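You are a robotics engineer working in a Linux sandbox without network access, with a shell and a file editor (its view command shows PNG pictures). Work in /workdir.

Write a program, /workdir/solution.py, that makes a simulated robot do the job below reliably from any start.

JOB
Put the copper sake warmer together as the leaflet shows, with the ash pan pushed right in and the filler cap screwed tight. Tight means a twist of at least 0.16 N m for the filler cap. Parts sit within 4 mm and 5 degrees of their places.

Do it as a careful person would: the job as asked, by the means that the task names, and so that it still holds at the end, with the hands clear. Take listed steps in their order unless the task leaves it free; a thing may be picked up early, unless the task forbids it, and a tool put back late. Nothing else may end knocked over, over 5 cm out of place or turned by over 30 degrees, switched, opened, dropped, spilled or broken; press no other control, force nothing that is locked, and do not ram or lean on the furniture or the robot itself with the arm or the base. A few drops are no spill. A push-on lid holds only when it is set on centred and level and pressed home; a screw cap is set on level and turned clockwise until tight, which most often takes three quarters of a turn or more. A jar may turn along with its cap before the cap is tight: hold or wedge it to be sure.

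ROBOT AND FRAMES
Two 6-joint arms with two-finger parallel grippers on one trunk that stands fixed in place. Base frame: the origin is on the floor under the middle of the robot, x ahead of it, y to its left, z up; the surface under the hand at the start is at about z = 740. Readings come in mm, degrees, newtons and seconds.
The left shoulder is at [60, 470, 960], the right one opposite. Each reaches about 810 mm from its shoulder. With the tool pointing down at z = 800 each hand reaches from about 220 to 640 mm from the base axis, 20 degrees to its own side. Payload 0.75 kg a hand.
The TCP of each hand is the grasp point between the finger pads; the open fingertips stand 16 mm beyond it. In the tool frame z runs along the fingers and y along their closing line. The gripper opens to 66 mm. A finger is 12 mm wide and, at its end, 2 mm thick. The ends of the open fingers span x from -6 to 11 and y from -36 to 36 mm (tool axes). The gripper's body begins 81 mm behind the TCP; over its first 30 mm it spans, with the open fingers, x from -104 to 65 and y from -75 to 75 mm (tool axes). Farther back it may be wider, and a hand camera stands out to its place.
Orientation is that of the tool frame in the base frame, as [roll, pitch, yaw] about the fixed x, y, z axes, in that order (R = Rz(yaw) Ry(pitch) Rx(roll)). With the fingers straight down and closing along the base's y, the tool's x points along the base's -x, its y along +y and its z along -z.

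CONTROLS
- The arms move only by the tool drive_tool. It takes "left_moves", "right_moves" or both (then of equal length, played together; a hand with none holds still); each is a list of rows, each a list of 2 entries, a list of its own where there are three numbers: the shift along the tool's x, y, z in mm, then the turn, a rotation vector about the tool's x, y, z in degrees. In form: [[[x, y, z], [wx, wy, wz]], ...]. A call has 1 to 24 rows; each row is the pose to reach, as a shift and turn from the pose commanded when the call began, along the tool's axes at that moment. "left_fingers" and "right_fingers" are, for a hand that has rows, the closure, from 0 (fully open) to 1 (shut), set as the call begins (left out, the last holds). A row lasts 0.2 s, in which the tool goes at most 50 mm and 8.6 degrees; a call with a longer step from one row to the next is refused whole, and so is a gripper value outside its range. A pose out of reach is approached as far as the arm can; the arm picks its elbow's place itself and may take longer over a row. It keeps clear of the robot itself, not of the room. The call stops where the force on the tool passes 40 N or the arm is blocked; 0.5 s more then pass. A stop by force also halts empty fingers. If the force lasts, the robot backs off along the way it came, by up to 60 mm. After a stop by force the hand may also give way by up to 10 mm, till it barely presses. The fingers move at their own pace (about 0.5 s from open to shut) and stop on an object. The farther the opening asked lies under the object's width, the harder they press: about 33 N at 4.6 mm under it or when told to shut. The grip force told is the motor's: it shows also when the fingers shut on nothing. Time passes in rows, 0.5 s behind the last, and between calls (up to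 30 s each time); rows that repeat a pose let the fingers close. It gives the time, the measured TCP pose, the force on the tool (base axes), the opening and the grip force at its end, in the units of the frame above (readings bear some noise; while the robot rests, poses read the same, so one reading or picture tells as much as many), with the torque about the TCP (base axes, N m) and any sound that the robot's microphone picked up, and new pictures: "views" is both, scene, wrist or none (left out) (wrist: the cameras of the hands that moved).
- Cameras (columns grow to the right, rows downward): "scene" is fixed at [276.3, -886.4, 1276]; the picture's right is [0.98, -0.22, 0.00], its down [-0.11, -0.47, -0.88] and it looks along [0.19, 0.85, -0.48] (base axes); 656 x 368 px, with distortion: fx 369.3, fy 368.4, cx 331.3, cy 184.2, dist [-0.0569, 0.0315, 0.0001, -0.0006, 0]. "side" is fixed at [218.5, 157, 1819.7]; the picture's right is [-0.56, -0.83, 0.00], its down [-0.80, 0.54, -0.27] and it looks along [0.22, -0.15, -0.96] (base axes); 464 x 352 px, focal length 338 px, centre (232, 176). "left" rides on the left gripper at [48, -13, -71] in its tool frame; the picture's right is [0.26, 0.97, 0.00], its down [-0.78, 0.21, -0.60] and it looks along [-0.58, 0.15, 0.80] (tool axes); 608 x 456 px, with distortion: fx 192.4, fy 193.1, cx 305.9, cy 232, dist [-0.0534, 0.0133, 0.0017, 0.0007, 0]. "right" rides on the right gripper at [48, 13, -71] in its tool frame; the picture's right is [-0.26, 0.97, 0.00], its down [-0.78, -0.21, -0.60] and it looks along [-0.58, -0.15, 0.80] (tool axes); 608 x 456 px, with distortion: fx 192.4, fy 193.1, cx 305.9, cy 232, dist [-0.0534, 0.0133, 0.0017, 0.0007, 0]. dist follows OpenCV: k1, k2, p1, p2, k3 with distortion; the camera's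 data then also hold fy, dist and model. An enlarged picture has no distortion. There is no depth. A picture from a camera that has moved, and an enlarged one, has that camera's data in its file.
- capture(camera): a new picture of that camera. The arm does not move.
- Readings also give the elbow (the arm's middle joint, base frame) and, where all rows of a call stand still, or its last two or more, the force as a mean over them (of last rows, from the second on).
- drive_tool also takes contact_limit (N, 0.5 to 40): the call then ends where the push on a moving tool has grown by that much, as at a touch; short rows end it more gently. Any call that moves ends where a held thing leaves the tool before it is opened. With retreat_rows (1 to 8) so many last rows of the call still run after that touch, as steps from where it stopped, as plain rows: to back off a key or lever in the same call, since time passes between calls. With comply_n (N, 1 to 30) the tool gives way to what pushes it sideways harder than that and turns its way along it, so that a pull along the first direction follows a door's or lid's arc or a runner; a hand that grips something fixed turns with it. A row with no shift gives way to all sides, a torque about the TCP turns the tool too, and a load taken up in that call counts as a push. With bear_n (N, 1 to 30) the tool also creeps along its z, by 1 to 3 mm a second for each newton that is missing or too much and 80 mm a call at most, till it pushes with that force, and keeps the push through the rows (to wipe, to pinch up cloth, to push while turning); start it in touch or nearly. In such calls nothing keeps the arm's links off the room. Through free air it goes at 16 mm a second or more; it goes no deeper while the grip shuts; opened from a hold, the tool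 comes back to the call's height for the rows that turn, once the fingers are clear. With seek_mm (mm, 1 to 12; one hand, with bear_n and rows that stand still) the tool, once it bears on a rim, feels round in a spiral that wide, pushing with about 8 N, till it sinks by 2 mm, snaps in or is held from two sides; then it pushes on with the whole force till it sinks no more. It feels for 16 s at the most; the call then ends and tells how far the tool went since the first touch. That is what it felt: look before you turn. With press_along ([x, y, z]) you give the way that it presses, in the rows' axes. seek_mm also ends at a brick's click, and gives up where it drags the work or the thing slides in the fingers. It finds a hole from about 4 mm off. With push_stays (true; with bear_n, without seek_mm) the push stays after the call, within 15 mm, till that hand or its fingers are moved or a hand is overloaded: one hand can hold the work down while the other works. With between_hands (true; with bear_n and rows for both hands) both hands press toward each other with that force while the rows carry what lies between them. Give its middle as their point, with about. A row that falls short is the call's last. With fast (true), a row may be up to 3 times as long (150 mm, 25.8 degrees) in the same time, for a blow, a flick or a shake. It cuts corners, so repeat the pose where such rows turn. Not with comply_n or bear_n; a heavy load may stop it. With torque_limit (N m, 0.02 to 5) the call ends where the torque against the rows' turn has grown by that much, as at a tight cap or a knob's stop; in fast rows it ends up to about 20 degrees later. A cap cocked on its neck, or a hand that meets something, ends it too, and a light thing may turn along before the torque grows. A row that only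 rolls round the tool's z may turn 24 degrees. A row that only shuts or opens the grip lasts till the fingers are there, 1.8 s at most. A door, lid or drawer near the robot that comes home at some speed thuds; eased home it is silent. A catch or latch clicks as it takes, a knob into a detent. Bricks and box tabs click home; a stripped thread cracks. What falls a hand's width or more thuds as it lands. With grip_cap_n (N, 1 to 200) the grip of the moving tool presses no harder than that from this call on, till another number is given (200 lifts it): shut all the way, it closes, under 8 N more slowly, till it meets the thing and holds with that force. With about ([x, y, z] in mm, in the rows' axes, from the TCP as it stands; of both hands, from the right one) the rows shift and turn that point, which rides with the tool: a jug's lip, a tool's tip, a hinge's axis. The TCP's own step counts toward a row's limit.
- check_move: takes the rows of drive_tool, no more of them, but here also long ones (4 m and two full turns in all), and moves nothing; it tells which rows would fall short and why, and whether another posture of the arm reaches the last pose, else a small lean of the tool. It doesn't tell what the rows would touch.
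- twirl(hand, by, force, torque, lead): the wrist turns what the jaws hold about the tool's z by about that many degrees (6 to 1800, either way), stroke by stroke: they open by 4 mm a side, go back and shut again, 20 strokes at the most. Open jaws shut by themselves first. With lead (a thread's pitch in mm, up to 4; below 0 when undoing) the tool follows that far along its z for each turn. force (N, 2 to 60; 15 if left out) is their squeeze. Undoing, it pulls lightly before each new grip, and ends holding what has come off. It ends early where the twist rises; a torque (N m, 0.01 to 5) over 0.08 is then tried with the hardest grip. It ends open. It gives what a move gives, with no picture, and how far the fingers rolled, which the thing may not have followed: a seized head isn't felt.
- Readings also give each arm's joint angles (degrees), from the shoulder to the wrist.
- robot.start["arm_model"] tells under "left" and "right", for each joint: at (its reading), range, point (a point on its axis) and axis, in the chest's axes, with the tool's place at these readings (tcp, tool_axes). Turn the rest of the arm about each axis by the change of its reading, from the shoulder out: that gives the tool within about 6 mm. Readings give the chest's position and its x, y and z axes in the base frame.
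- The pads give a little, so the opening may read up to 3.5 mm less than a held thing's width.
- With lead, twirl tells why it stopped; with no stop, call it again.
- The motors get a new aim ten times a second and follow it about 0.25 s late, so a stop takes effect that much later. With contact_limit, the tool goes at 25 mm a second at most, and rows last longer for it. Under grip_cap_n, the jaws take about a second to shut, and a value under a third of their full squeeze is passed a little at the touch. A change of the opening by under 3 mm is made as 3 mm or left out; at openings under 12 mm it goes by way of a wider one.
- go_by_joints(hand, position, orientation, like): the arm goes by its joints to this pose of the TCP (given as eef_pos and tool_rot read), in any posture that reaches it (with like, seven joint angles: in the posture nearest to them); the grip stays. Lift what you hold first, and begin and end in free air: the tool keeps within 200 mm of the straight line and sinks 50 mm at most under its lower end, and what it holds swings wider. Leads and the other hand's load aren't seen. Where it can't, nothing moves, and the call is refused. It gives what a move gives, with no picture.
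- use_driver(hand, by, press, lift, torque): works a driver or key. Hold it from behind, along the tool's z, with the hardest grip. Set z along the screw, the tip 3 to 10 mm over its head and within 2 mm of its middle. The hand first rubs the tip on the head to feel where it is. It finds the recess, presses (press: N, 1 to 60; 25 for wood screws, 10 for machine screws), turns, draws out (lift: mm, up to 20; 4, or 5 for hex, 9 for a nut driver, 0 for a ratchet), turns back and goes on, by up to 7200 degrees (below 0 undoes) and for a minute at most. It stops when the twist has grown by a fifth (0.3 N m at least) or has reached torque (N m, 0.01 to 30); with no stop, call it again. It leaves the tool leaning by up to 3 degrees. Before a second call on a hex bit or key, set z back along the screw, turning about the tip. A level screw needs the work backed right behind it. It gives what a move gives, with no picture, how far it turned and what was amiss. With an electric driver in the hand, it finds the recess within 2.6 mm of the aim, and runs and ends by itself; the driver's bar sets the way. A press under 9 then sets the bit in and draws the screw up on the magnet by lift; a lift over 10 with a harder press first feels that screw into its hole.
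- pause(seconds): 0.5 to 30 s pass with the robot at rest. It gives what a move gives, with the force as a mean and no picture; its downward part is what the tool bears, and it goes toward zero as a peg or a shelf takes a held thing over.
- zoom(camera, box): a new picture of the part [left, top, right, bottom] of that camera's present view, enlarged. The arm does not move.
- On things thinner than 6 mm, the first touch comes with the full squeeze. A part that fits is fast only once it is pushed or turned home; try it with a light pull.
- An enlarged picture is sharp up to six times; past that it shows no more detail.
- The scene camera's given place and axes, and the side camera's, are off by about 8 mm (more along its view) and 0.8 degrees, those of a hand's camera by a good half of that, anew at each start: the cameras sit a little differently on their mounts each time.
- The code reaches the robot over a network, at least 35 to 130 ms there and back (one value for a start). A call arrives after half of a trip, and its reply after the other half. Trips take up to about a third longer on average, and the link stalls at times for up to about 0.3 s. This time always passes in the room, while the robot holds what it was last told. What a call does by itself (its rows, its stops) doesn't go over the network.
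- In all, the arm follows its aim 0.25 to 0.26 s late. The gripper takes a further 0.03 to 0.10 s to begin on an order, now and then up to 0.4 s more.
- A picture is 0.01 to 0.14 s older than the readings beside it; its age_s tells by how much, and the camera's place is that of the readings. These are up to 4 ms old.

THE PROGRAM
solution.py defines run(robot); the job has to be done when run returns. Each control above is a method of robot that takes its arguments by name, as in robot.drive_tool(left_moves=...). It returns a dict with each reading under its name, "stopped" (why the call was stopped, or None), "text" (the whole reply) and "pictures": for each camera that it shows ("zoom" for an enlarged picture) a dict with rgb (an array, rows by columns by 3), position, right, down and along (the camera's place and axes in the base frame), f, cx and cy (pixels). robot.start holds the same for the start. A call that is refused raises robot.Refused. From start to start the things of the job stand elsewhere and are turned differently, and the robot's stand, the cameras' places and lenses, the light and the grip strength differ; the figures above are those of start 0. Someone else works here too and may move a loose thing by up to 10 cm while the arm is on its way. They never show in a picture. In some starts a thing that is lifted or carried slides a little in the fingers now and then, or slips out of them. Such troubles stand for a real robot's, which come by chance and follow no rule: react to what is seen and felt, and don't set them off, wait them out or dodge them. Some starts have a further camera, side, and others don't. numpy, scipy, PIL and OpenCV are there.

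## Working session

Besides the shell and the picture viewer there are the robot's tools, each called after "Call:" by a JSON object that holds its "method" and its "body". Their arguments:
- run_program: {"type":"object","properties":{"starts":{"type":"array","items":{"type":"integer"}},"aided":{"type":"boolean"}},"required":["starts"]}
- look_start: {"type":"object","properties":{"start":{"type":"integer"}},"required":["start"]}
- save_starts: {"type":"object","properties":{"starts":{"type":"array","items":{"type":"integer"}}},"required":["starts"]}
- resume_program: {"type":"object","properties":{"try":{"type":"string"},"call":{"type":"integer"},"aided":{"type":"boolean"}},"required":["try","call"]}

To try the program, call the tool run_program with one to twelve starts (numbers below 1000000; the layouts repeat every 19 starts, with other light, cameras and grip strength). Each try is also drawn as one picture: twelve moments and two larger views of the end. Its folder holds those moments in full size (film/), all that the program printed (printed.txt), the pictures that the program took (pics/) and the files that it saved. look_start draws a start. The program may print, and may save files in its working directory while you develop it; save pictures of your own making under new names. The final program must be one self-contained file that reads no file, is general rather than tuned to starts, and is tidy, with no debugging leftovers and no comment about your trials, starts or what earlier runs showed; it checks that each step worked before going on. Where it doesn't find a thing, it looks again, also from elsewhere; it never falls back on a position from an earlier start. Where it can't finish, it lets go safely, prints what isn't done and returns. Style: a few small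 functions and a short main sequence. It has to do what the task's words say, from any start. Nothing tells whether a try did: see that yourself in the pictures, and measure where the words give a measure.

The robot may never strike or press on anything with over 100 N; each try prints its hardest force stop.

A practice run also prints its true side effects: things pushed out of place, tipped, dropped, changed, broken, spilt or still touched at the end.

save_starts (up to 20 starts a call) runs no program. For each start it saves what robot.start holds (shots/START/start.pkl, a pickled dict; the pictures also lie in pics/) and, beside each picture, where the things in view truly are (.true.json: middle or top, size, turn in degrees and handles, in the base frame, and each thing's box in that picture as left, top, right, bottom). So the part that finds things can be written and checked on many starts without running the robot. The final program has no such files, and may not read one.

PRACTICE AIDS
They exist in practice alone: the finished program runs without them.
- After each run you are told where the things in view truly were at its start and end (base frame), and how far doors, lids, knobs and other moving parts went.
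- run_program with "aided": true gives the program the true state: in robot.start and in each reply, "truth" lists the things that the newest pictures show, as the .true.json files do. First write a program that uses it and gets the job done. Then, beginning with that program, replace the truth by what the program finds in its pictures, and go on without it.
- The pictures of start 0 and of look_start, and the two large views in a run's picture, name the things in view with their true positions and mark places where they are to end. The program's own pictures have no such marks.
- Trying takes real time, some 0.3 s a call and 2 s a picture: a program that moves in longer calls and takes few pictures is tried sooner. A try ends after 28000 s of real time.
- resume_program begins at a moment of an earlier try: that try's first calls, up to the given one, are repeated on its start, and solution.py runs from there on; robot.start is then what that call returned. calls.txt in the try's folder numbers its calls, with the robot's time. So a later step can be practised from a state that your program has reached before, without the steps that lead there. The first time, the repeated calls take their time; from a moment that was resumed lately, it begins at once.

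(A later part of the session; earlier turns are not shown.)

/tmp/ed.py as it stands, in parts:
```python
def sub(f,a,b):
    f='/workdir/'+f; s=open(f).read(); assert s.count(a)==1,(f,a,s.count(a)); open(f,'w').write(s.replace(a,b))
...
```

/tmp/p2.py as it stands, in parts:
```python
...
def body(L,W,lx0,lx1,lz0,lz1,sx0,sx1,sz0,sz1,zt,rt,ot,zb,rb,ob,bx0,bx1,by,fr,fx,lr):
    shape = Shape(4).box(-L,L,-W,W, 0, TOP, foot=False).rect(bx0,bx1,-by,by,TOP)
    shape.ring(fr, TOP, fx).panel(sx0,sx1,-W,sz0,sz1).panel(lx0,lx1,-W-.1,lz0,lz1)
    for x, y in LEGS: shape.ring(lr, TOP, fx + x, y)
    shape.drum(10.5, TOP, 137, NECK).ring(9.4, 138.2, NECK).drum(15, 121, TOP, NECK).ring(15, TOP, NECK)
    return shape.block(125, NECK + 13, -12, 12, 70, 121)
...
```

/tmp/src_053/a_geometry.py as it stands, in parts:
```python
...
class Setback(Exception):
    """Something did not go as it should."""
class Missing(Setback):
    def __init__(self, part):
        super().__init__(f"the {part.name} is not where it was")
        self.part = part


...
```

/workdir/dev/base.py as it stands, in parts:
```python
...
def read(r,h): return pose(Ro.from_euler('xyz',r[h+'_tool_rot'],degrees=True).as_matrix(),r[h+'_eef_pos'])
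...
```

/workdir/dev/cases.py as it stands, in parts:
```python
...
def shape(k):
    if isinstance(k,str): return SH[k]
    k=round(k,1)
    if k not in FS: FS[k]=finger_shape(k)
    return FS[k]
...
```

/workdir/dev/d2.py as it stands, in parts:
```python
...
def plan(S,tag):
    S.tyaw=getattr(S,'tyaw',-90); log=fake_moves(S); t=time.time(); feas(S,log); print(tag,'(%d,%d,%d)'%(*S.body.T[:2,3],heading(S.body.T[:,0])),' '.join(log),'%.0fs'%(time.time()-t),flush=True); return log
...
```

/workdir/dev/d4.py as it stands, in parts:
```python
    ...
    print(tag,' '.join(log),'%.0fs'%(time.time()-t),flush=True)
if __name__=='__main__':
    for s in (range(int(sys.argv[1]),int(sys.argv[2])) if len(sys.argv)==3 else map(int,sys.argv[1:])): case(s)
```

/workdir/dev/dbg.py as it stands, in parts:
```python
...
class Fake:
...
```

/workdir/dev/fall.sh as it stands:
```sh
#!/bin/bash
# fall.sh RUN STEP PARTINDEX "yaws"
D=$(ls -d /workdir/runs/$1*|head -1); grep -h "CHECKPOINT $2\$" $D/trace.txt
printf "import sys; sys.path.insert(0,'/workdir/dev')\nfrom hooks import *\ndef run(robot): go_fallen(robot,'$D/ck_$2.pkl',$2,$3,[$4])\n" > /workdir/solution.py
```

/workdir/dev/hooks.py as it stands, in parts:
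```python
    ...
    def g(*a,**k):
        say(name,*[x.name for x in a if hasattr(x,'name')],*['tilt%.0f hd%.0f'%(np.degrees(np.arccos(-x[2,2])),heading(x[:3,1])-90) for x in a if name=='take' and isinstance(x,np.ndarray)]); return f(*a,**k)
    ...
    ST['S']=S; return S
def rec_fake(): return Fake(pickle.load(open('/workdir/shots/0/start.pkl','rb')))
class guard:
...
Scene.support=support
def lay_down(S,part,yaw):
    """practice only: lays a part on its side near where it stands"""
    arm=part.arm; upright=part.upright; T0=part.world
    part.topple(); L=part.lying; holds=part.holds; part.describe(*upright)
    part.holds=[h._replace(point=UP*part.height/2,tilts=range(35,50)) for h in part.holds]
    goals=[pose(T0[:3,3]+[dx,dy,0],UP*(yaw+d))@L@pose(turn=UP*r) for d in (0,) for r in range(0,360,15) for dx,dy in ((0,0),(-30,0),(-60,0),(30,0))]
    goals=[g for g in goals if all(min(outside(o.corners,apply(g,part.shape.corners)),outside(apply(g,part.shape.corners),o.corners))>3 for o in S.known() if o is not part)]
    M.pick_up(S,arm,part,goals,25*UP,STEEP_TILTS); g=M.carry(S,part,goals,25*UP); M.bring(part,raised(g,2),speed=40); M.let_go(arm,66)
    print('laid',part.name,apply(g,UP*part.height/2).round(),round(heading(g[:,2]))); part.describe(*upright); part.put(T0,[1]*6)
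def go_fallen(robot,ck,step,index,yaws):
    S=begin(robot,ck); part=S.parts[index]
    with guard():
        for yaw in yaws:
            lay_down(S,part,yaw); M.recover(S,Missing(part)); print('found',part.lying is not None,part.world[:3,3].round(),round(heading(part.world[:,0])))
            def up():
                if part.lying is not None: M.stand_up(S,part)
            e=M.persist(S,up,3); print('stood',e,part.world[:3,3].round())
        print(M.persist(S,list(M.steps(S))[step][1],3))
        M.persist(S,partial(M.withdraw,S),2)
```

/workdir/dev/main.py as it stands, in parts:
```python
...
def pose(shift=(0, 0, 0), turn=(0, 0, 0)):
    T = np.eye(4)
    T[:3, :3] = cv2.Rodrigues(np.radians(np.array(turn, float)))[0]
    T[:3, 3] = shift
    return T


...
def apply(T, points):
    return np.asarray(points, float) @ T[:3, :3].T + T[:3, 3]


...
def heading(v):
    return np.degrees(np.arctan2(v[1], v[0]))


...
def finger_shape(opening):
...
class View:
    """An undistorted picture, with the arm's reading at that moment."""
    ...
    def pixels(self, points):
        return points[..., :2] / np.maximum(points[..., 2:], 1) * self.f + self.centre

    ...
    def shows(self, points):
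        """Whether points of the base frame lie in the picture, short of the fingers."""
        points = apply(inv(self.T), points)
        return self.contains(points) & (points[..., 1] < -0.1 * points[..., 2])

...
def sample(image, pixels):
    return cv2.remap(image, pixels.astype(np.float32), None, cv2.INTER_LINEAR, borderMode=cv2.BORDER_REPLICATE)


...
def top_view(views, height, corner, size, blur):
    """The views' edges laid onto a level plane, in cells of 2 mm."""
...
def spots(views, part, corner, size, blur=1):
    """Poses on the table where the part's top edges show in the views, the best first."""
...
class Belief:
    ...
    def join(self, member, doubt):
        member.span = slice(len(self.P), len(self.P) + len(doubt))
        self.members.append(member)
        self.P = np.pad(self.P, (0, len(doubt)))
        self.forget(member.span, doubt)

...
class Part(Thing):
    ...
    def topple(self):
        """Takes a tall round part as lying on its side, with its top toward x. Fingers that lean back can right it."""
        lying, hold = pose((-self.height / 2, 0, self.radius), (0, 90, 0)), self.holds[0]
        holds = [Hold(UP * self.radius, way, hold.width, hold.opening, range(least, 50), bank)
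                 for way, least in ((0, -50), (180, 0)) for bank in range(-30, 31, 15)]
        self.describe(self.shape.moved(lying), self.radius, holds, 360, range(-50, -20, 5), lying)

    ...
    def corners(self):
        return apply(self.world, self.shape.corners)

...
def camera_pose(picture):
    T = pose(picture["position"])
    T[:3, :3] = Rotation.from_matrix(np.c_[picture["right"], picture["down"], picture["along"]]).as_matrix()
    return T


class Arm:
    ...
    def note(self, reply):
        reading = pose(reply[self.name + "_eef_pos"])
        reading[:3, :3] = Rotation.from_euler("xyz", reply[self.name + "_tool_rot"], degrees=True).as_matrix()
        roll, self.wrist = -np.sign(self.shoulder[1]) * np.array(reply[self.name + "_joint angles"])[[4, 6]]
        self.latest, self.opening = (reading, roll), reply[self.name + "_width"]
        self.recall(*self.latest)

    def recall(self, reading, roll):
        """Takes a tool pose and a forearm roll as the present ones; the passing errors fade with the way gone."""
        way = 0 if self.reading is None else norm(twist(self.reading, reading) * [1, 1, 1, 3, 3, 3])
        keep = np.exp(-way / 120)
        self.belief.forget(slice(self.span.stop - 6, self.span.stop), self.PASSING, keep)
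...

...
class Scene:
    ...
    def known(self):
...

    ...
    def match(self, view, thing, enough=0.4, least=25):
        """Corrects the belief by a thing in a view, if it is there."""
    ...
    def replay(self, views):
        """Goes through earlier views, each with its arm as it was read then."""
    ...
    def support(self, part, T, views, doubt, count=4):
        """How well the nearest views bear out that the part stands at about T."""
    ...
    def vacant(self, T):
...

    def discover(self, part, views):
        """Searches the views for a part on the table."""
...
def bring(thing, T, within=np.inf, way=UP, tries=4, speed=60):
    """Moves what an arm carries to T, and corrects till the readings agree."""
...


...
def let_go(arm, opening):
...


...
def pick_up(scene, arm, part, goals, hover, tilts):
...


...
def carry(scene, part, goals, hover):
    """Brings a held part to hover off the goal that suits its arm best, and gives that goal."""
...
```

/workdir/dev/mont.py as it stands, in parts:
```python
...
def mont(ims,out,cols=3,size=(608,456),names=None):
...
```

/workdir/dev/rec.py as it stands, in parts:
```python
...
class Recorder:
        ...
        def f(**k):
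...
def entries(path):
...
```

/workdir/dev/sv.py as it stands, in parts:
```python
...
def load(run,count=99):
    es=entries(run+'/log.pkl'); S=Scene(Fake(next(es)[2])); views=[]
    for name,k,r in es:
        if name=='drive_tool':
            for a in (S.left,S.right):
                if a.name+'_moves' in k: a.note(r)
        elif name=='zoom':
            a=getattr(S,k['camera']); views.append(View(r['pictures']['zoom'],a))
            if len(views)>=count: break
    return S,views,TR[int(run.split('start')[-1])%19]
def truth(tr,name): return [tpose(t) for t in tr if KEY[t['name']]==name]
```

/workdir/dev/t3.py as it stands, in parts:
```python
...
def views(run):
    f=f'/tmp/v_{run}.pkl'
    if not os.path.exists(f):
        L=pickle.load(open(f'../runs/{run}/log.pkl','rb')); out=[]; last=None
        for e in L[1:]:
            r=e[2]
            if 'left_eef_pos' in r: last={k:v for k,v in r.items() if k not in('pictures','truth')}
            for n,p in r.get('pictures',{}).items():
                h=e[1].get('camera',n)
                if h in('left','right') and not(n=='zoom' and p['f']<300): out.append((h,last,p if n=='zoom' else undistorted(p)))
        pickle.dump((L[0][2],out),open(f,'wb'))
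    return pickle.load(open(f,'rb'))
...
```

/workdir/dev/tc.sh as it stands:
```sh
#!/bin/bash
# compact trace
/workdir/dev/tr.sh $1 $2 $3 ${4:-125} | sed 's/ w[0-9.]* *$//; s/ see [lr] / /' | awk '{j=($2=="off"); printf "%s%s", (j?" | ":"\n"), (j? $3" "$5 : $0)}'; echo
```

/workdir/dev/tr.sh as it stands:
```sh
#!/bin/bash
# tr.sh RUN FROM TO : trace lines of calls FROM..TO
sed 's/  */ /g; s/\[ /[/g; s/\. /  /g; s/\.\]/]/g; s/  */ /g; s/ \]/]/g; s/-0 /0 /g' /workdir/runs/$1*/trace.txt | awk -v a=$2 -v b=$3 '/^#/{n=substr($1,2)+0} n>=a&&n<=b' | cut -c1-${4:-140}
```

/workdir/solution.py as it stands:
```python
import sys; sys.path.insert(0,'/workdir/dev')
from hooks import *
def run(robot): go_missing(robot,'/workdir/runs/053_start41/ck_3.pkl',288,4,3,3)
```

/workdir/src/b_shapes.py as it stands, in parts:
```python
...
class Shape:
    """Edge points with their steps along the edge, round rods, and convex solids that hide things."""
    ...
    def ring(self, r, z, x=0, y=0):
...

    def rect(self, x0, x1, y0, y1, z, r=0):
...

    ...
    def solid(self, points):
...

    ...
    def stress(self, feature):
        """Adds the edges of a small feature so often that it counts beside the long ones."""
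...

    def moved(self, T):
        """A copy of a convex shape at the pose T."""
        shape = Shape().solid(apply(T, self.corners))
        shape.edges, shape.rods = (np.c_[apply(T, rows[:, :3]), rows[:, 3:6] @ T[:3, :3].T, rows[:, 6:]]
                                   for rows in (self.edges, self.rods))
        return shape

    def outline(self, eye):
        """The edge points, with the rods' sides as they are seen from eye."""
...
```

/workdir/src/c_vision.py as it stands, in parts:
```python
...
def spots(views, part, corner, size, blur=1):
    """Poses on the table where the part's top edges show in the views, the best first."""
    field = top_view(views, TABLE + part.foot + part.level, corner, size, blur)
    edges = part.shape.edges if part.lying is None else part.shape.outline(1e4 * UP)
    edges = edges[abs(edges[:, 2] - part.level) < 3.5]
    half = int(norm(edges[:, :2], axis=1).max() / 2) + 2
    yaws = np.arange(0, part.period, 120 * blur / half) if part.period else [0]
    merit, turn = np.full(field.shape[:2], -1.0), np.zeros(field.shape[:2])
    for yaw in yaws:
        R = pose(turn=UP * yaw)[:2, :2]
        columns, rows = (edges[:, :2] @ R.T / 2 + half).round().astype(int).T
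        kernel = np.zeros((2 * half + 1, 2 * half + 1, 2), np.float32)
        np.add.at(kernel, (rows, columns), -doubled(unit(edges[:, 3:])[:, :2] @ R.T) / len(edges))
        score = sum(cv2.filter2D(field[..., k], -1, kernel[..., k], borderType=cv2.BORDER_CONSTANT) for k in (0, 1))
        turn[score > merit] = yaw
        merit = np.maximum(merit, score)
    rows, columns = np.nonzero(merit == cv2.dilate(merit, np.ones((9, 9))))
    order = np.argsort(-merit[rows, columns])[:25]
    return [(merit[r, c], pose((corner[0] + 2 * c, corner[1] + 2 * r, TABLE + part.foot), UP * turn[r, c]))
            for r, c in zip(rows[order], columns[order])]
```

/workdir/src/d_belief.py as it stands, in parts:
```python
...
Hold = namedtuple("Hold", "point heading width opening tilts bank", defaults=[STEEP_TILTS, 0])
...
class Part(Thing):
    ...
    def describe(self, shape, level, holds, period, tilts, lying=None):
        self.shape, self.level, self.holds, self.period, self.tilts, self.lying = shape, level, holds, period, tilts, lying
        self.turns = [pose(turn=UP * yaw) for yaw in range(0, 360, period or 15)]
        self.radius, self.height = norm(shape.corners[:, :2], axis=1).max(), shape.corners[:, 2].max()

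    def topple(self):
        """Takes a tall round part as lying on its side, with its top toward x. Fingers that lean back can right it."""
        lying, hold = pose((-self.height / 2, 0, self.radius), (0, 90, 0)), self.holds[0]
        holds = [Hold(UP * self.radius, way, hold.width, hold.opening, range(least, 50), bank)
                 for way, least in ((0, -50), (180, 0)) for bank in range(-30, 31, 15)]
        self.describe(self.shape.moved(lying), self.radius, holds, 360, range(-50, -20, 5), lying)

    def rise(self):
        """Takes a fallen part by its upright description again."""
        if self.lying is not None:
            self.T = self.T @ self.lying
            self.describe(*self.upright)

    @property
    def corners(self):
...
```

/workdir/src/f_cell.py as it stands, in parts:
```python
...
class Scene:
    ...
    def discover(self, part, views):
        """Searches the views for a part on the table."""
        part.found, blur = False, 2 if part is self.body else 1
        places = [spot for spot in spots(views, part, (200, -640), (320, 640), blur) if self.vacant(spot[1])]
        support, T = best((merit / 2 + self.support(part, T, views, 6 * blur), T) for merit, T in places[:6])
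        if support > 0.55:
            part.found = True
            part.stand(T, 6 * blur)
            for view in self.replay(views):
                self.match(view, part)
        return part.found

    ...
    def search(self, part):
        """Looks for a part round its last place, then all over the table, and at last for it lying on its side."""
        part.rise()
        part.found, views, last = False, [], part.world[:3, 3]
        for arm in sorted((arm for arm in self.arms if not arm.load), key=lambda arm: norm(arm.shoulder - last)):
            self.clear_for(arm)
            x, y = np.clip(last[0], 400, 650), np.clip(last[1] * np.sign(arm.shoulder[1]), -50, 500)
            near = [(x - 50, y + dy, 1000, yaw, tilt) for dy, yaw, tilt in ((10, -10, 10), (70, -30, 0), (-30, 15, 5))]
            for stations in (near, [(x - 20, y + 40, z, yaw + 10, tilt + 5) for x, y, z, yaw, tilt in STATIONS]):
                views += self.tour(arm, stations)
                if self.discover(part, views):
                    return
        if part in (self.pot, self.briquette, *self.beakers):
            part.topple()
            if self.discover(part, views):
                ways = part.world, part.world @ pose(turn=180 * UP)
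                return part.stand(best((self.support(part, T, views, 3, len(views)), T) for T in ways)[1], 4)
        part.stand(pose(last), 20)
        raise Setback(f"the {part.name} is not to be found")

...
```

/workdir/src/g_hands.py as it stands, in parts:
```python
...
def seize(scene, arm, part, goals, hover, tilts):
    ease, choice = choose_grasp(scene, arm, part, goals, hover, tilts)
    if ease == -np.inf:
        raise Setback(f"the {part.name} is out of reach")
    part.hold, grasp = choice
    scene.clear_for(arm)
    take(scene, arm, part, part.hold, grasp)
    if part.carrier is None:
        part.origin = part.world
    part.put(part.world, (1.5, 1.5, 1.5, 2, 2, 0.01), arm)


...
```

View /tmp/m.png

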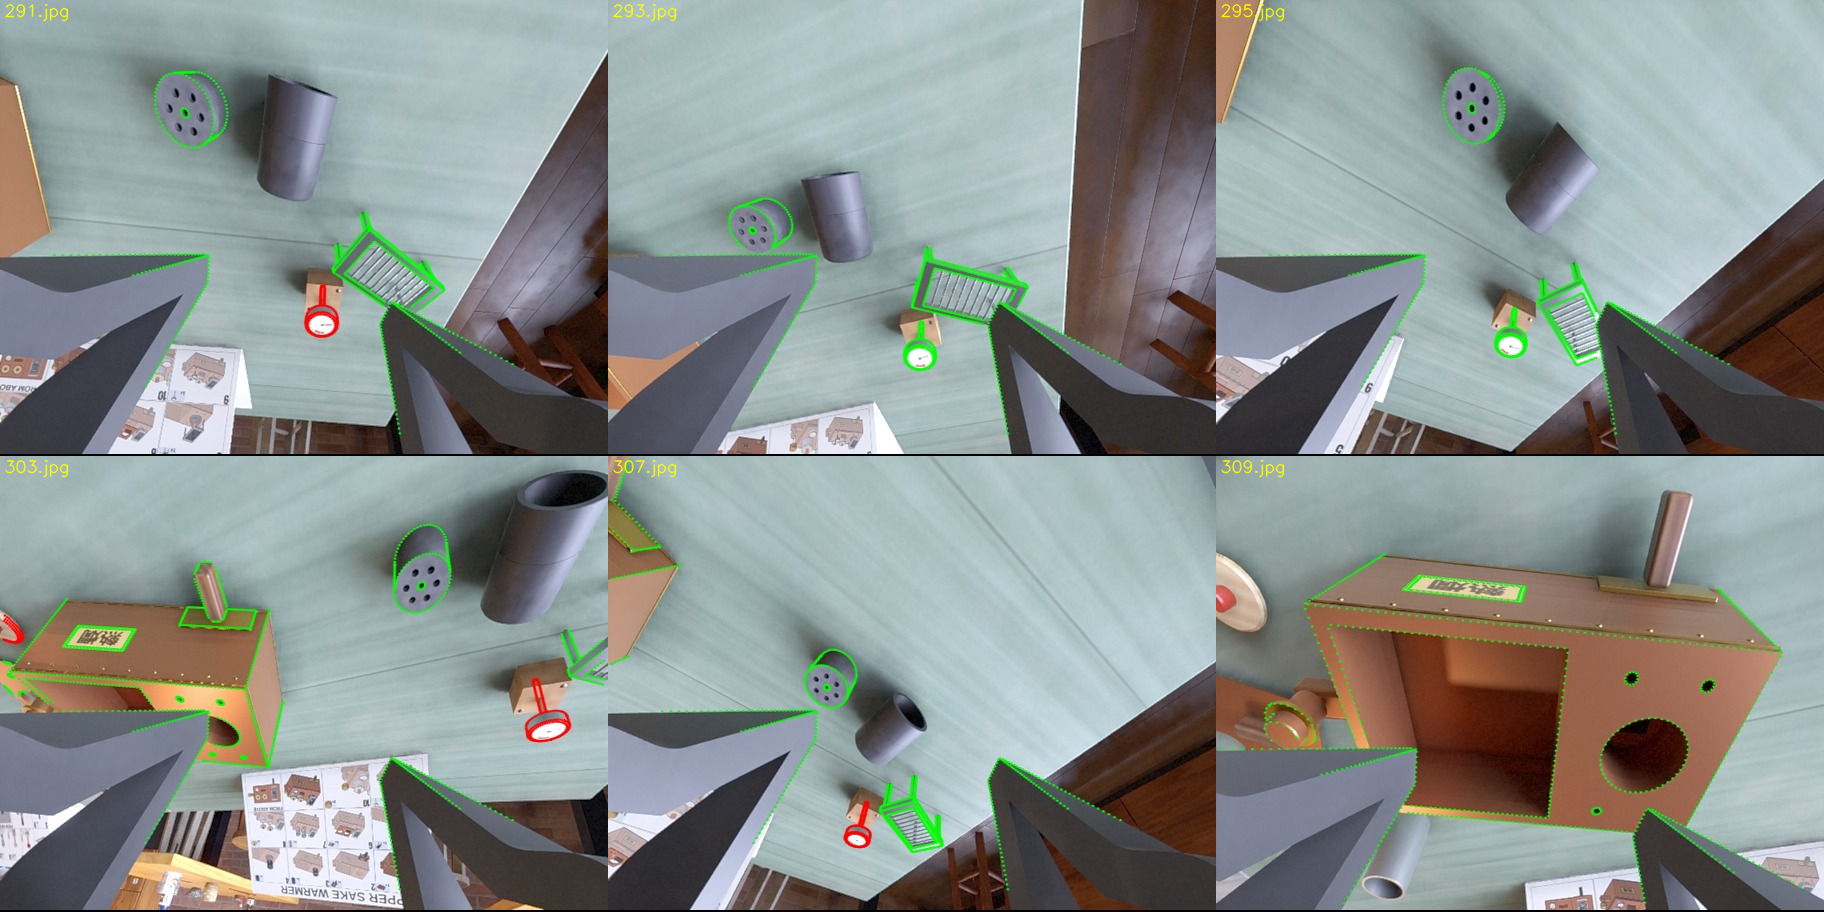

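```bash
cd /workdir/dev && cat > rs.py <<'EOF'
"""offline replay of a search: rs.py CK RUN PARTINDEX [first last]"""
from sv import *
import sys,copy
def state(ck,run,first=0,last=999):
    S,_=pickle.load(open(ck,'rb')); F=Scene(Fake(pickle.load(open('/workdir/shots/0/start.pkl','rb'))))
    for p,q in zip(S.parts,F.parts):
        for k,v in vars(q).items():
            if k not in('belief','carrier','T','span','found','hold','origin') and not isinstance(v,(Thing,Arm)): setattr(p,k,v)
        if isinstance(p.carrier,Part): p.shape=p.seated
    views=[]
    for n,(name,k,r) in enumerate(entries(run+'/log.pkl')):
        if n>last: break
        if name=='zoom':
            a=getattr(S,k['camera']); pic=r['pictures']['zoom']; a.latest=camera_pose(pic)@inv(a.mount),a.roll; a.recall(*a.latest)
            a.fingers.shape=finger_shape(a.opening)
            if n>=first: views.append(View(pic,a))
        elif 'left_eef_pos' in r:
            for a in S.arms: a.note(r)
    return S,views
if __name__=='__main__':
    S,views=state(sys.argv[1],sys.argv[2],*map(int,sys.argv[4:])); part=S.parts[int(sys.argv[3])]; part.found=False
    for v in S.replay(views):
        for t in S.known(): S.match(v,t,.55)
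    for lying in (0,1):
        if lying: part.topple()
        places=[s for s in spots(views,part,(200,-640),(320,640)) if S.vacant(s[1])]
        for m,T in places[:6]:
            print(lying,T[:2,3],round(heading(T[:,0])),'merit %.2f'%m,'support %.2f'%S.support(part,T,views,6),'seen',sum(v.shows(T[:3,3]+UP*part.level) for v in views),
                  *(['ways %.3f %.3f'%tuple(S.support(part,T@pose(turn=UP*a),views,3,99) for a in (0,180))] if lying else []))
EOF
python3 rs.py /workdir/runs/053_start41/ck_3.pkl /workdir/runs/057_start41 4 0 19; python3 rs.py /workdir/runs/053_start46/ck_7.pkl /workdir/runs/054_start46 5 0 38
```

```text
0 [ 668. -248.] 0 merit 0.46 support 0.33 seen 1
0 [ 348. -140.] 0 merit 0.43 support 0.32 seen 1
0 [284. -96.] 0 merit 0.41 support 0.23 seen 1
0 [776.  -4.] 0 merit 0.28 support 0.26 seen 2
0 [672. 602.] 0 merit 0.26 support 0.18 seen 2
0 [728. -92.] 0 merit 0.25 support 0.19 seen 1
1 [772. -24.] -86 merit 0.48 support 0.40 seen 2 ways 0.349 0.375
1 [ 684. -260.] -43 merit 0.45 support 0.33 seen 2 ways 0.333 0.333
1 [604. 416.] 58 merit 0.39 support 0.18 seen 7 ways 0.170 0.160
1 [416. 120.] 72 merit 0.39 support 0.23 seen 2 ways 0.204 0.188
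1 [722.  86.] -91 merit 0.39 support 0.18 seen 4 ways 0.154 0.131
1 [720. -40.] 91 merit 0.36 support 0.14 seen 3 ways 0.128 0.147
0 [ 360. -284.] 0 merit 0.41 support 0.28 seen 2
0 [ 416. -324.] 0 merit 0.38 support 0.22 seen 3
0 [610. 592.] 0 merit 0.28 support 0.30 seen 1
0 [ 810. -202.] 0 merit 0.25 support 0.25 seen 2
0 [576. 528.] 0 merit 0.24 support 0.20 seen 1
0 [ 812. -292.] 0 merit 0.23 support 0.22 seen 2
1 [ 608. -272.] 105 merit 0.56 support 0.55 seen 10 ways 0.572 0.565
1 [ 594. -298.] -73 merit 0.47 support 0.37 seen 9 ways 0.246 0.293
1 [ 562. -286.] 105 merit 0.42 support 0.28 seen 9 ways 0.261 0.257
1 [ 734. -274.] 91 merit 0.37 support 0.30 seen 7 ways 0.271 0.274
1 [ 734. -284.] 91 merit 0.37 support 0.30 seen 7 ways 0.265 0.261
1 [694. 582.] -131 merit 0.36 support 0.26 seen 2 ways 0.203 0.224
```

```bash
cd /workdir/dev && cat > rs2.py <<'EOF'
"""scores of true and false candidates in surveys"""
from sv import *
import sys
for run in sys.argv[1:]:
    run=glob.glob('/workdir/runs/'+run+'*')[0]
    S,views,tr=load(run,12)
    for v in S.replay(views):
        if not S.body.found: S.discover(S.body,[v])
        S.match(v,v.arm.fingers); S.body.found and S.match(v,S.body,.55)
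    for v in S.replay(views): S.match(v,S.body,.55)
    out=[]
    for part in S.parts[1:]:
        places=[s for s in spots(views,part,(200,-640),(320,640)) if S.vacant(s[1])][:6]
        sc=[(m/2+S.support(part,T,views,6),m,min(norm(T[:2,3]-t[:2,3]) for t in truth(tr,part.name))<20) for m,T in places]
        t=max([s for s in sc if s[2]],default=(0,0)); f=max([s for s in sc if not s[2]],default=(0,0))
        out.append('%s %.2f(%.2f)/%.2f'%(part.name[:2]+part.name[-1],t[0],t[0]-t[1]/2,f[0])); S.discover(part,views)
    print(run[-11:],' '.join(out),flush=True)
EOF
(timeout 570 python3 rs2.py 053_start39 053_start40 053_start41 053_start42 051_start27 051_start28 051_start29 > /tmp/a.txt 2>&1 & timeout 570 python3 rs2.py 053_start43 053_start46 053_start51 053_start55 051_start30 051_start31 051_start32 > /tmp/b.txt 2>&1; wait; cat /tmp/a.txt /tmp/b.txt)
```

```text
053_start39 bar 1.01(0.74)/0.50 asn 0.87(0.58)/0.72 grl 0.86(0.62)/0.38 fit 1.01(0.64)/0.61 ber 0.95(0.63)/0.43 ber 0.91(0.61)/0.43 bed 1.00(0.64)/0.47 bed 1.00(0.60)/0.47 bre 0.98(0.73)/0.44 thr 0.89(0.49)/0.41 fip 0.92(0.56)/0.68
053_start40 bar 1.06(0.75)/0.54 asn 0.99(0.71)/0.77 grl 0.89(0.65)/0.36 fit 1.07(0.69)/0.56 ber 0.96(0.60)/0.44 ber 0.98(0.64)/0.44 bed 1.01(0.63)/0.57 bed 0.98(0.60)/0.54 bre 1.12(0.77)/0.42 thr 0.88(0.54)/0.55 fip 0.94(0.60)/0.45
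053_start41 bar 1.18(0.84)/0.54 asn 1.08(0.75)/0.87 grl 0.87(0.63)/0.51 fit 1.04(0.69)/0.37 ber 0.98(0.63)/0.49 ber 0.94(0.60)/0.42 bed 1.06(0.68)/0.66 bed 1.01(0.61)/0.67 bre 0.98(0.72)/0.59 thr 0.85(0.54)/0.38 fip 0.98(0.65)/0.76
053_start42 bar 1.08(0.76)/0.58 asn 0.98(0.70)/0.79 grl 0.94(0.68)/0.42 fit 1.10(0.72)/0.71 ber 0.92(0.60)/0.46 ber 0.90(0.54)/0.46 bed 0.97(0.63)/0.52 bed 0.93(0.60)/0.49 bre 0.89(0.66)/0.41 thr 0.98(0.59)/0.49 fip 0.93(0.59)/0.47
051_start27 bar 1.00(0.73)/0.48 asn 0.94(0.59)/0.84 grl 1.04(0.74)/0.43 fit 1.07(0.76)/0.64 ber 0.88(0.58)/0.46 ber 0.83(0.61)/0.46 bed 0.97(0.65)/0.82 bed 0.86(0.58)/0.62 bre 1.07(0.76)/0.46 thr 0.92(0.55)/0.66 fip 0.97(0.65)/0.67
051_start28 bar 1.18(0.82)/0.67 asn 0.92(0.59)/0.79 grl 0.85(0.59)/0.34 fit 0.89(0.51)/0.69 ber 1.05(0.70)/0.40 ber 0.96(0.62)/0.41 bed 1.00(0.69)/0.46 bed 0.97(0.61)/0.47 bre 0.99(0.70)/0.40 thr 0.78(0.51)/0.50 fip 0.88(0.57)/0.69
051_start29 bar 1.21(0.85)/0.62 asn 1.02(0.70)/0.80 grl 1.06(0.72)/0.49 fit 1.07(0.72)/0.46 ber 0.99(0.65)/0.45 ber 0.83(0.56)/0.42 bed 1.04(0.70)/0.73 bed 1.01(0.61)/0.72 bre 1.06(0.77)/0.69 thr 0.79(0.47)/0.47 fip 0.95(0.63)/0.51
053_start43 bar 1.12(0.78)/0.57 asn 0.98(0.69)/0.87 grl 1.11(0.78)/0.47 fit 1.08(0.73)/0.46 ber 1.03(0.70)/0.63 ber 0.99(0.65)/0.62 bed 1.03(0.65)/0.68 bed 0.96(0.65)/0.69 bre 0.99(0.72)/0.72 thr 0.84(0.52)/0.39 fip 1.00(0.64)/0.52
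053_start46 bar 0.95(0.70)/0.58 asn 0.92(0.59)/0.80 grl 1.01(0.72)/0.42 fit 1.12(0.77)/0.77 ber 0.90(0.60)/0.49 ber 0.80(0.60)/0.49 bed 0.94(0.62)/0.62 bed 0.87(0.59)/0.62 bre 1.11(0.80)/0.51 thr 0.95(0.54)/0.69 fip 0.97(0.60)/0.47
053_start51 bar 1.15(0.84)/0.56 asn 1.02(0.70)/0.84 grl 0.98(0.69)/0.50 fit 1.02(0.66)/0.61 ber 1.11(0.76)/0.38 ber 0.87(0.61)/0.38 bed 1.02(0.65)/0.70 bed 1.01(0.61)/0.70 bre 0.96(0.73)/0.68 thr 0.79(0.48)/0.57 fip 0.96(0.62)/0.67
053_start55 bar 1.02(0.68)/0.55 asn 0.84(0.56)/0.72 grl 0.97(0.64)/0.39 fit 0.94(0.57)/0.80 ber 0.95(0.67)/0.38 ber 0.72(0.44)/0.38 bed 0.94(0.57)/0.74 bed 0.87(0.53)/0.55 bre 0.95(0.68)/0.45 thr 0.90(0.50)/0.45 fip 0.80(0.50)/0.58
051_start30 bar 1.07(0.77)/0.59 asn 0.99(0.68)/0.80 grl 0.93(0.68)/0.42 fit 1.12(0.72)/0.86 ber 0.96(0.66)/0.39 ber 0.93(0.61)/0.45 bed 1.00(0.65)/0.49 bed 0.94(0.63)/0.50 bre 0.95(0.71)/0.47 thr 0.95(0.56)/0.48 fip 0.97(0.62)/0.59
051_start31 bar 1.13(0.80)/0.57 asn 0.92(0.60)/0.80 grl 0.88(0.67)/0.42 fit 1.06(0.69)/0.73 ber 0.92(0.66)/0.45 ber 0.91(0.57)/0.45 bed 0.96(0.66)/0.47 bed 0.93(0.64)/0.53 bre 1.02(0.73)/0.46 thr 0.91(0.52)/0.47 fip 0.94(0.59)/0.53
051_start32 bar 1.19(0.83)/0.59 asn 0.93(0.62)/0.78 grl 1.02(0.71)/0.51 fit 1.05(0.69)/0.38 ber 1.04(0.72)/0.39 ber 0.75(0.53)/0.39 bed 1.03(0.65)/0.69 bed 1.00(0.62)/0.69 bre 1.01(0.76)/0.67 thr 0.79(0.48)/0.45 fip 0.97(0.63)/0.52
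```

```bash
cd /workdir/dev && cat > rs3.py <<'EOF'
from rs import *
for ck,run,i,last,tr in (('053_start41/ck_3','057_start41',4,19,(474,409)),('053_start46/ck_7','054_start46',5,38,(613,-269))):
    S,views=state('/workdir/runs/%s.pkl'%ck,'/workdir/runs/'+run,0,last); part=S.parts[i]; part.found=False
    for v in S.replay(views):
        for t in S.known(): S.match(v,t,.55)
    part.topple()
    for blur in (1,2,3):
        t=time.time(); places=[s for s in spots(views,part,(200,-640),(320,640),blur) if S.vacant(s[1])]
        print(run,blur,'%.0fs'%(time.time()-t),' '.join('%s%.2f/%.2f'%('*' if norm(T[:2,3]-tr)<20 else '',m,S.support(part,T,views,6*blur)) for m,T in places[:8]))
EOF
python3 rs3.py
```

```text
057_start41 1 2s 0.49/0.40 0.45/0.33 0.39/0.18 0.39/0.23 0.38/0.18 0.36/0.14 0.36/0.17 0.35/0.10
057_start41 2 1s 0.50/0.45 0.50/0.42 0.48/0.33 0.47/0.19 0.46/0.25 0.43/0.39 0.42/0.24 0.41/0.25
057_start41 3 1s 0.50/0.20 0.49/0.33 0.48/0.36 0.48/0.46 0.48/0.45 0.46/0.29 0.42/0.29 0.41/0.25
054_start46 1 3s *0.56/0.56 0.47/0.36 0.42/0.29 0.37/0.30 0.36/0.26 0.36/0.30 0.36/0.30 0.31/0.34
054_start46 2 2s *0.60/0.56 0.55/0.56 0.52/0.41 0.40/0.30 0.39/0.31 0.38/0.43 0.38/0.29 0.38/0.25
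054_start46 3 2s *0.60/0.56 0.58/0.56 0.57/0.44 0.42/0.38 0.42/0.42 0.41/0.43 0.41/0.37 0.41/0.35
```

```bash
cd /workdir/dev && cat > rs4.py <<'EOF'
from rs import *
S,views=state('/workdir/runs/053_start41/ck_3.pkl','/workdir/runs/057_start41',0,19); part=S.parts[4]; part.found=False
for v in S.replay(views):
    for t in S.known(): S.match(v,t,.55)
part.topple(); print(part.level,part.radius,part.height,part.shape.corners.min(0),part.shape.corners.max(0))
ims=[]
for blur in (1,2):
    f=top_view(views,TABLE+28,(350,280),(130,130),blur); im=np.clip(128+np.dstack([f[...,0],f[...,1],-f[...,0]])*200,0,255).astype(np.uint8); ims.append(im)
x,y=np.meshgrid(350+2.*np.arange(130),280+2.*np.arange(130)); grid=np.stack([x,y,0*x+768],-1)
for v in views:
    if v.shows(np.array([474,409,768.])): ims.append(sample(v.rgb[:,:,::-1].copy(),v.pixels(apply(inv(v.T),grid))))
mont(ims,'/tmp/m.png',4,(390,390))
for m,T in spots(views,part,(350,280),(130,130),2)[:6]: print(round(m,2),T[:2,3],round(heading(T[:,0])),S.vacant(T))
EOF
python3 rs4.py
```

```text
28.0 47.00066488891407 56.0 [-36.75 -28.     0.  ] [37.75 28.   56.  ]
0.51 [458. 318.] -101 False
0.38 [482. 384.] -178 True
0.36 [400. 396.] 86 True
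0.36 [402. 378.] -91 True
0.36 [402. 412.] -101 True
0.36 [478. 436.] -178 True
```

View /tmp/m.png

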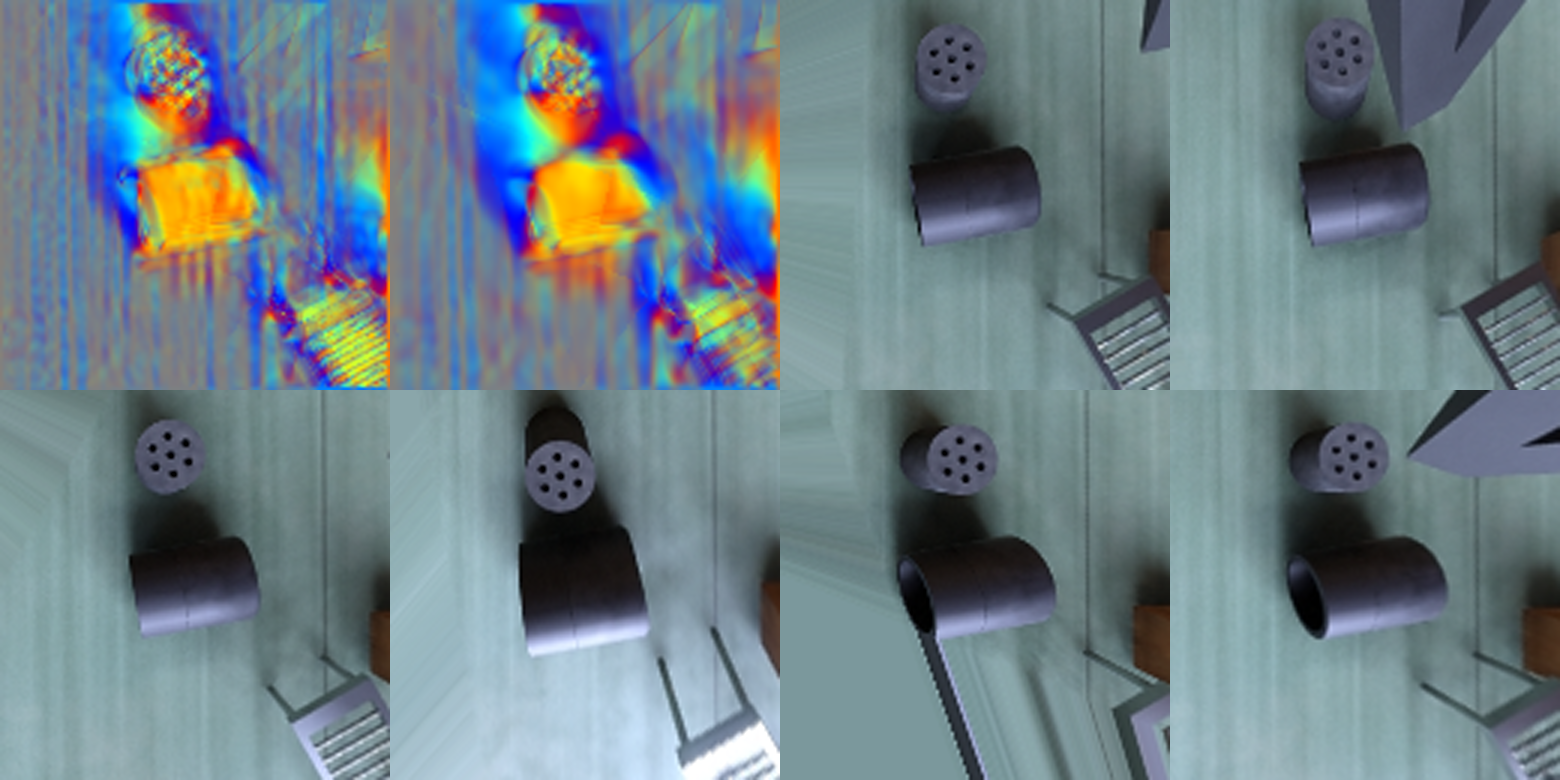

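```bash
cd /workdir/dev && cat > _e.py <<'EOF'
from ed import *
sub('src/c_vision.py','''    edges = part.shape.edges if part.lying is None else part.shape.outline(1e4 * UP)
    edges = edges[abs(edges[:, 2] - part.level) < 3.5]
''','''    edges = part.plan
''')
sub('src/d_belief.py','''        self.turns = [pose(turn=UP * yaw)''','''        self.plan = shape.edges[abs(shape.edges[:, 2] - level) < 3.5]
        self.turns = [pose(turn=UP * yaw)''')
s=open('/workdir/src/d_belief.py').read()
a=s.index('    def topple'); b=s.index('    def rise')
s=s[:a]+'''    def topple(self):
        """Takes a tall round part as lying on its side, with its top toward x. Fingers that lean back can right it.

        From above it shows by its lengthwise shading, and its top by the inner rim.
        """
        half, r, hold = self.height / 2, self.radius, self.holds[0]
        lying = pose((-half, 0, r), (0, 90, 0))
        holds = [Hold(UP * r, way, hold.width, hold.opening, range(least, 50), bank)
                 for way, least in ((0, -50), (180, 0)) for bank in range(-30, 31, 15)]
        rim = Shape().ring(norm(self.plan[:, :2], axis=1).min(), self.level)
        self.describe(rim.stress(rim).joined(self.shape).moved(lying), r, holds, 360, range(-50, -20, 5), lying)
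        self.plan = Shape().rect(-half, half, -r, r, r).rect(-half, half, -r / 2, r / 2, r).edges

'''+s[b:]
s=s.replace('rim.stress(rim).joined(self.shape).moved(lying)','self.shape.moved(lying).stress(rim)').replace("rim = Shape().ring(norm(self.plan[:, :2], axis=1).min(), self.level)","rim = Shape().ring(norm(self.plan[:, :2], axis=1).min(), self.level).moved(lying)")
open('/workdir/src/d_belief.py','w').write(s)
sub('src/b_shapes.py','''        shape = Shape().solid(apply(T, self.corners))
''','''        shape = Shape().solid(apply(T, self.corners)) if self.solids else Shape()
''')
sub('src/f_cell.py','if support > 0.55:','if support > 0.65:')
EOF
python3 _e.py; cat > rs3.py <<'EOF'
from rs import *
CASES=[('053_start41/ck_3','057_start41',4,0,19,(474,409),171),('053_start46/ck_7','054_start46',5,0,38,(613,-269),105)]
for ck,run,i,first,last,tr,yaw in CASES:
    S,views=state('/workdir/runs/%s.pkl'%ck,'/workdir/runs/'+run,first,last); part=S.parts[i]; part.found=False
    for v in S.replay(views):
        for t in S.known(): S.match(v,t,.55)
    part.topple()
    for blur in (1,2):
        t=time.time(); places=[s for s in spots(views,part,(200,-640),(320,640),blur) if S.vacant(s[1])]
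        print(run,blur,'%.0fs'%(time.time()-t),' '.join('%s%.2f/%.2f,%.2f'%('*%s%d '%((T[:2,3]-tr).round(),heading(T[:,0])-yaw) if norm(T[:2,3]-tr)<20 else '',m,*(S.support(part,T@pose(turn=UP*a),views,6*blur) for a in (0,180))) for m,T in places[:6]))
    print('  ways',*['%.3f'%S.support(part,pose((*tr,740),UP*(yaw+a)),views,3,99) for a in (0,180)])
EOF
python3 rs3.py
```

```text
057_start41 1 2s 0.34/0.51,0.37 *[4. 1.]-180 0.33/0.59,0.63 *[  2. -15.]1 0.33/0.62,0.53 0.25/0.41,0.41 0.25/0.33,0.33 0.24/0.44,0.38
057_start41 2 1s 0.40/0.49,0.45 *[10.  3.]-185 0.35/0.59,0.63 0.31/0.45,0.46 0.30/0.46,0.44 0.28/0.33,0.33 0.25/0.22,0.21
  ways 0.642 0.585
054_start46 1 3s *[-7. -3.]0 0.43/0.55,0.58 0.38/0.56,0.59 0.26/0.30,0.21 0.24/0.30,0.31 0.24/0.36,0.31 0.23/0.29,0.27
054_start46 2 2s *[-7. -1.]4 0.45/0.55,0.58 0.43/0.56,0.56 0.41/0.56,0.53 0.40/0.58,0.55 0.32/0.39,0.30 0.30/0.46,0.41
  ways 0.620 0.580
```

```bash
cd /workdir/dev && cat > _e.py <<'EOF'
from ed import *
sub('src/a_geometry.py','''    def __init__(self, part):
        super().__init__(f"the {part.name} is not where it was")''','''    """A part has to be looked for anew."""

    def __init__(self, part, reason="is not where it was"):
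        super().__init__(f"the {part.name} {reason}")''')
sub('src/g_hands.py','''raise Setback(f"the {part.name} is out of reach")''','''raise Missing(part, "is out of reach")''')
sub('src/f_cell.py','self.support(part, T, views, 3, len(views))','self.support(part, T, views, 2, len(views))')
EOF
python3 _e.py; cd ..; dev/fall.sh 053_start41 3 4 "170,100,-110"
```

```text
#257 CHECKPOINT 3
```

Call:
{"method": "resume_program", "body": {"try": "053_start41", "call": 257}}

```text
start 41: the program ran to its end; ended at 418 s after 0 calls; force stops 0; side effects: none; picture: runs/058_start41/film.png
truly, at the start (base frame, mm): copper warmer body middle [656.0, 55.0, 809.0], turned -95.0 degrees; ash pan middle [390.0, 239.0, 755.0], turned -87.0 degrees; iron fire pot middle [529.0, 416.0, 778.0], turned -115.0 degrees; charcoal briquette middle [459.0, 324.0, 763.0], turned -98.0 degrees; snack grill middle [702.0, 308.0, 772.0], turned 10.0 degrees; bath cover middle [470.0, -297.0, 757.0], turned -125.0 degrees; tin beaker middle [617.0, -195.0, 798.0], turned -96.0 degrees; beaker lid middle [352.0, 74.0, 754.0], turned -106.0 degrees; tin beaker middle [616.0, -316.0, 798.0], turned -83.0 degrees; beaker lid middle [373.0, -79.0, 754.0], turned -53.0 degrees; sake thermometer middle [629.0, 454.0, 786.0], turned -90.0 degrees; filler cap middle [468.0, 67.0, 749.0], turned -66.0 degrees
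truly, at the end (base frame, mm): copper warmer body middle [473.0, 0.0, 809.0], turned -110.0 degrees; ash pan middle [464.0, 108.0, 768.0], turned -110.0 degrees; iron fire pot middle [529.0, 416.0, 778.0], turned -115.0 degrees; charcoal briquette middle [459.0, 324.0, 763.0], turned -98.0 degrees; snack grill middle [579.0, 521.0, 772.0], turned -30.0 degrees; bath cover middle [470.0, -297.0, 757.0], turned -125.0 degrees; tin beaker middle [617.0, -195.0, 798.0], turned -96.0 degrees; beaker lid middle [362.0, -201.0, 754.0], turned -121.0 degrees; tin beaker middle [616.0, -316.0, 798.0], turned -83.0 degrees; beaker lid middle [280.0, -141.0, 754.0], turned -38.0 degrees; sake thermometer middle [629.0, 454.0, 786.0], turned -90.0 degrees; filler cap middle [281.0, -220.0, 749.0], turned -6.0 degrees; sake warmer leaflet middle [872.0, 126.0, 873.0], turned -88.0 degrees
FAILED Missing('the fire pot is out of reach')
```

```bash
cd /workdir && python3 - <<'EOF'
s=open('dev/hooks.py').read()
a=s.index('def lay_down'); b=s.index('def go_fallen')
s=s[:a]+'''def lay_down(S,part,yaw):
    """practice only: leans a part past its tipping point and lets go"""
    arm=part.arm; T0=part.world; lean={'beaker':35,'fire pot':50,'briquette':60}[part.name]
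    goals=[pose(T0[:3,3]+[dx,0,part.radius*np.sin(np.radians(lean))+3],UP*yaw)@pose(turn=(0,lean,0))@t for t in part.turns for dx in (0,-40,-80)]
    M.pick_up(S,arm,part,goals,25*UP,STEEP_TILTS); g=M.carry(S,part,goals,25*UP); M.bring(part,g,speed=40); M.let_go(arm,66)
    print('laid',part.name,g[:3,3].round(),round(heading(g[:,2]))); part.put(T0,[1]*6)
'''+s[b:]
open('dev/hooks.py','w').write(s)
EOF
dev/fall.sh 053_start41 3 4 "170,100,-150"
```

```text
#257 CHECKPOINT 3
```

Call:
{"method": "resume_program", "body": {"try": "053_start41", "call": 257}}

```text
start 41: the program ran to its end; ended at 454 s after 18 calls; force stops 0; side effects: kd pot is still touched; picture: runs/059_start41/film.png
truly, at the start (base frame, mm): copper warmer body middle [656.0, 55.0, 809.0], turned -95.0 degrees; ash pan middle [390.0, 239.0, 755.0], turned -87.0 degrees; iron fire pot middle [529.0, 416.0, 778.0], turned -115.0 degrees; charcoal briquette middle [459.0, 324.0, 763.0], turned -98.0 degrees; snack grill middle [702.0, 308.0, 772.0], turned 10.0 degrees; bath cover middle [470.0, -297.0, 757.0], turned -125.0 degrees; tin beaker middle [617.0, -195.0, 798.0], turned -96.0 degrees; beaker lid middle [352.0, 74.0, 754.0], turned -106.0 degrees; tin beaker middle [616.0, -316.0, 798.0], turned -83.0 degrees; beaker lid middle [373.0, -79.0, 754.0], turned -53.0 degrees; sake thermometer middle [629.0, 454.0, 786.0], turned -90.0 degrees; filler cap middle [468.0, 67.0, 749.0], turned -66.0 degrees
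truly, at the end (base frame, mm): copper warmer body middle [473.0, 0.0, 809.0], turned -110.0 degrees; ash pan middle [464.0, 108.0, 768.0], turned -110.0 degrees; iron fire pot middle [462.0, 424.0, 953.0], turned 104.0 degrees; charcoal briquette middle [459.0, 324.0, 763.0], turned -98.0 degrees; snack grill middle [579.0, 521.0, 772.0], turned -30.0 degrees; bath cover middle [470.0, -297.0, 757.0], turned -125.0 degrees; tin beaker middle [617.0, -195.0, 798.0], turned -96.0 degrees; beaker lid middle [362.0, -201.0, 754.0], turned -121.0 degrees; tin beaker middle [616.0, -316.0, 798.0], turned -83.0 degrees; beaker lid middle [280.0, -141.0, 754.0], turned -38.0 degrees; sake thermometer middle [629.0, 454.0, 786.0], turned -90.0 degrees; filler cap middle [281.0, -220.0, 749.0], turned -6.0 degrees
FAILED Setback('the left arm does not get through')
```

```bash
cd /workdir && dev/tc.sh 059_start41 259 300 170 | cut -c1-200 | grep -v "^ *~" | head -30; cd dev; cat > /tmp/j.py <<'EOF'
import sys; sys.path.insert(0,'/workdir/dev')
from sv import *
run,hand,base,a,b=sys.argv[1],sys.argv[2],*map(int,sys.argv[3:6])
for k,(n,_,r) in enumerate(entries(glob.glob('/workdir/runs/'+run+'*')[0]+'/log.pkl')):
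    if hand+'_joint angles' in r and a<=k+base<=b: print(k+base,n[:5],r[hand+'_joint angles'],r[hand+'_eef_pos'],r[hand+'_tool_rot'])
EOF
python3 /tmp/j.py 059 left 257 270 280
```

```text
#259 mv r [-108 -252 34] miss [-1.6 -2.6 2.5 0.5 0 -0.3] F [9 6 0]
#260 mv r [-107 -249 32] miss [-0.7 1.2 -1.6 0.9 -0.3 0.1] F [7 0 2]
#260 take left fire pot tilt15 hd0
#261 grip 66 -> 65.9
#262 mv l [0 0 162] miss [0.3 0.8 0.8 0.2 0 0.1] F [1 -2 -7]
#263 mv l [116 288 -1] miss [-0.2 -0.7 -4.8 -1.1 0.6 -0.2] F [-11 0 -2]
#264 mv l [0 1 -96] miss [-0.1 -0.5 0 0.1 0.4 -0] F [1 0 5]
#265 fire pot 0.73 n217 [-0.9 -1.4 -0.2 -0.1 0.1 -0]
#266 mv l [0 -1 -40] miss [-0.1 -0.4 -0.4 0.2 -0.2 -0.1] F [0 -1 4]
#267 fire pot 0.76 n217 [0 0 0.4 0 -0.1 0]
#268 mv l [4 0 -18] miss [1.1 -0.6 1.1 -0.2 -0.1 -0.1] F [-8 2 3]
#269 grip 0 -> 55.4
#270 mv l [0 0 60] miss [-1.5 0.3 -3.9 0 0.1 0.3] F [3 -1 -11]
#271 fire pot 0.84 n203 [0.3 -0.2 0.1 0 -0.4 0]
#271 carry fire pot
#272 mv l [0 0 103] miss [0 -0.1 -0.1 -0.2 0.3 -0.1] F [3 -1 -10]
#273 mv l [-52 5 0] miss [-2 0.3 -0.7 -0.1 -0.1 -0] F [12 -1 -4]
#274 mv l [-50 5 1] miss [-0.5 -0.4 1.2 0.1 -0.2 0.1] F [10 -1 -4]
#275 mv l [0 0 -141] miss [-0.8 0.1 140 -0.1 -0.2 0.5] F [0 2 1] w55.4 SHORT joint 6 at its end 
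#275 File "/workdir/dev/main.py", line 1097, in carry
 part.carrier.travel(pose(hover) @ goal @ inv(part.T), tallest + part.hold.point[2] + 30)
 File "/workdir/dev/main.py", line 786, in travel
 self.move(self.within_reach(goal))
 File "/workdir/dev/main.py", line 739, in move
 raise Setback(f"the {self.name} arm does not get through")
main.Setback: the left arm does not get through

270 drive [6.1, 21.7, 0.0, 97.6, 0.4, 47.4, 6.3] [531.5, 418.9, 875.8] [-178.2, 13.3, -179.3]
272 drive [5.9, 15.0, 0.0, 86.9, 0.9, 65.1, 5.6] [531.2, 418.7, 978.3] [-177.8, 13.0, -179.7]
273 drive [6.1, -3.4, 0.0, 116.3, 0.2, 36.1, -59.2] [478.6, 425.1, 974.7] [152.9, 15.5, 111.2]
274 drive [-5.8, -13.0, 0.0, 130.7, 47.0, 35.1, -174.9] [431.0, 423.3, 980.9] [137.6, -9.7, 47.5]
275 drive [-5.8, -13.0, 0.0, 131.0, 47.4, 34.7, -175.1] [430.7, 423.7, 979.6] [137.5, -9.6, 47.9]
```

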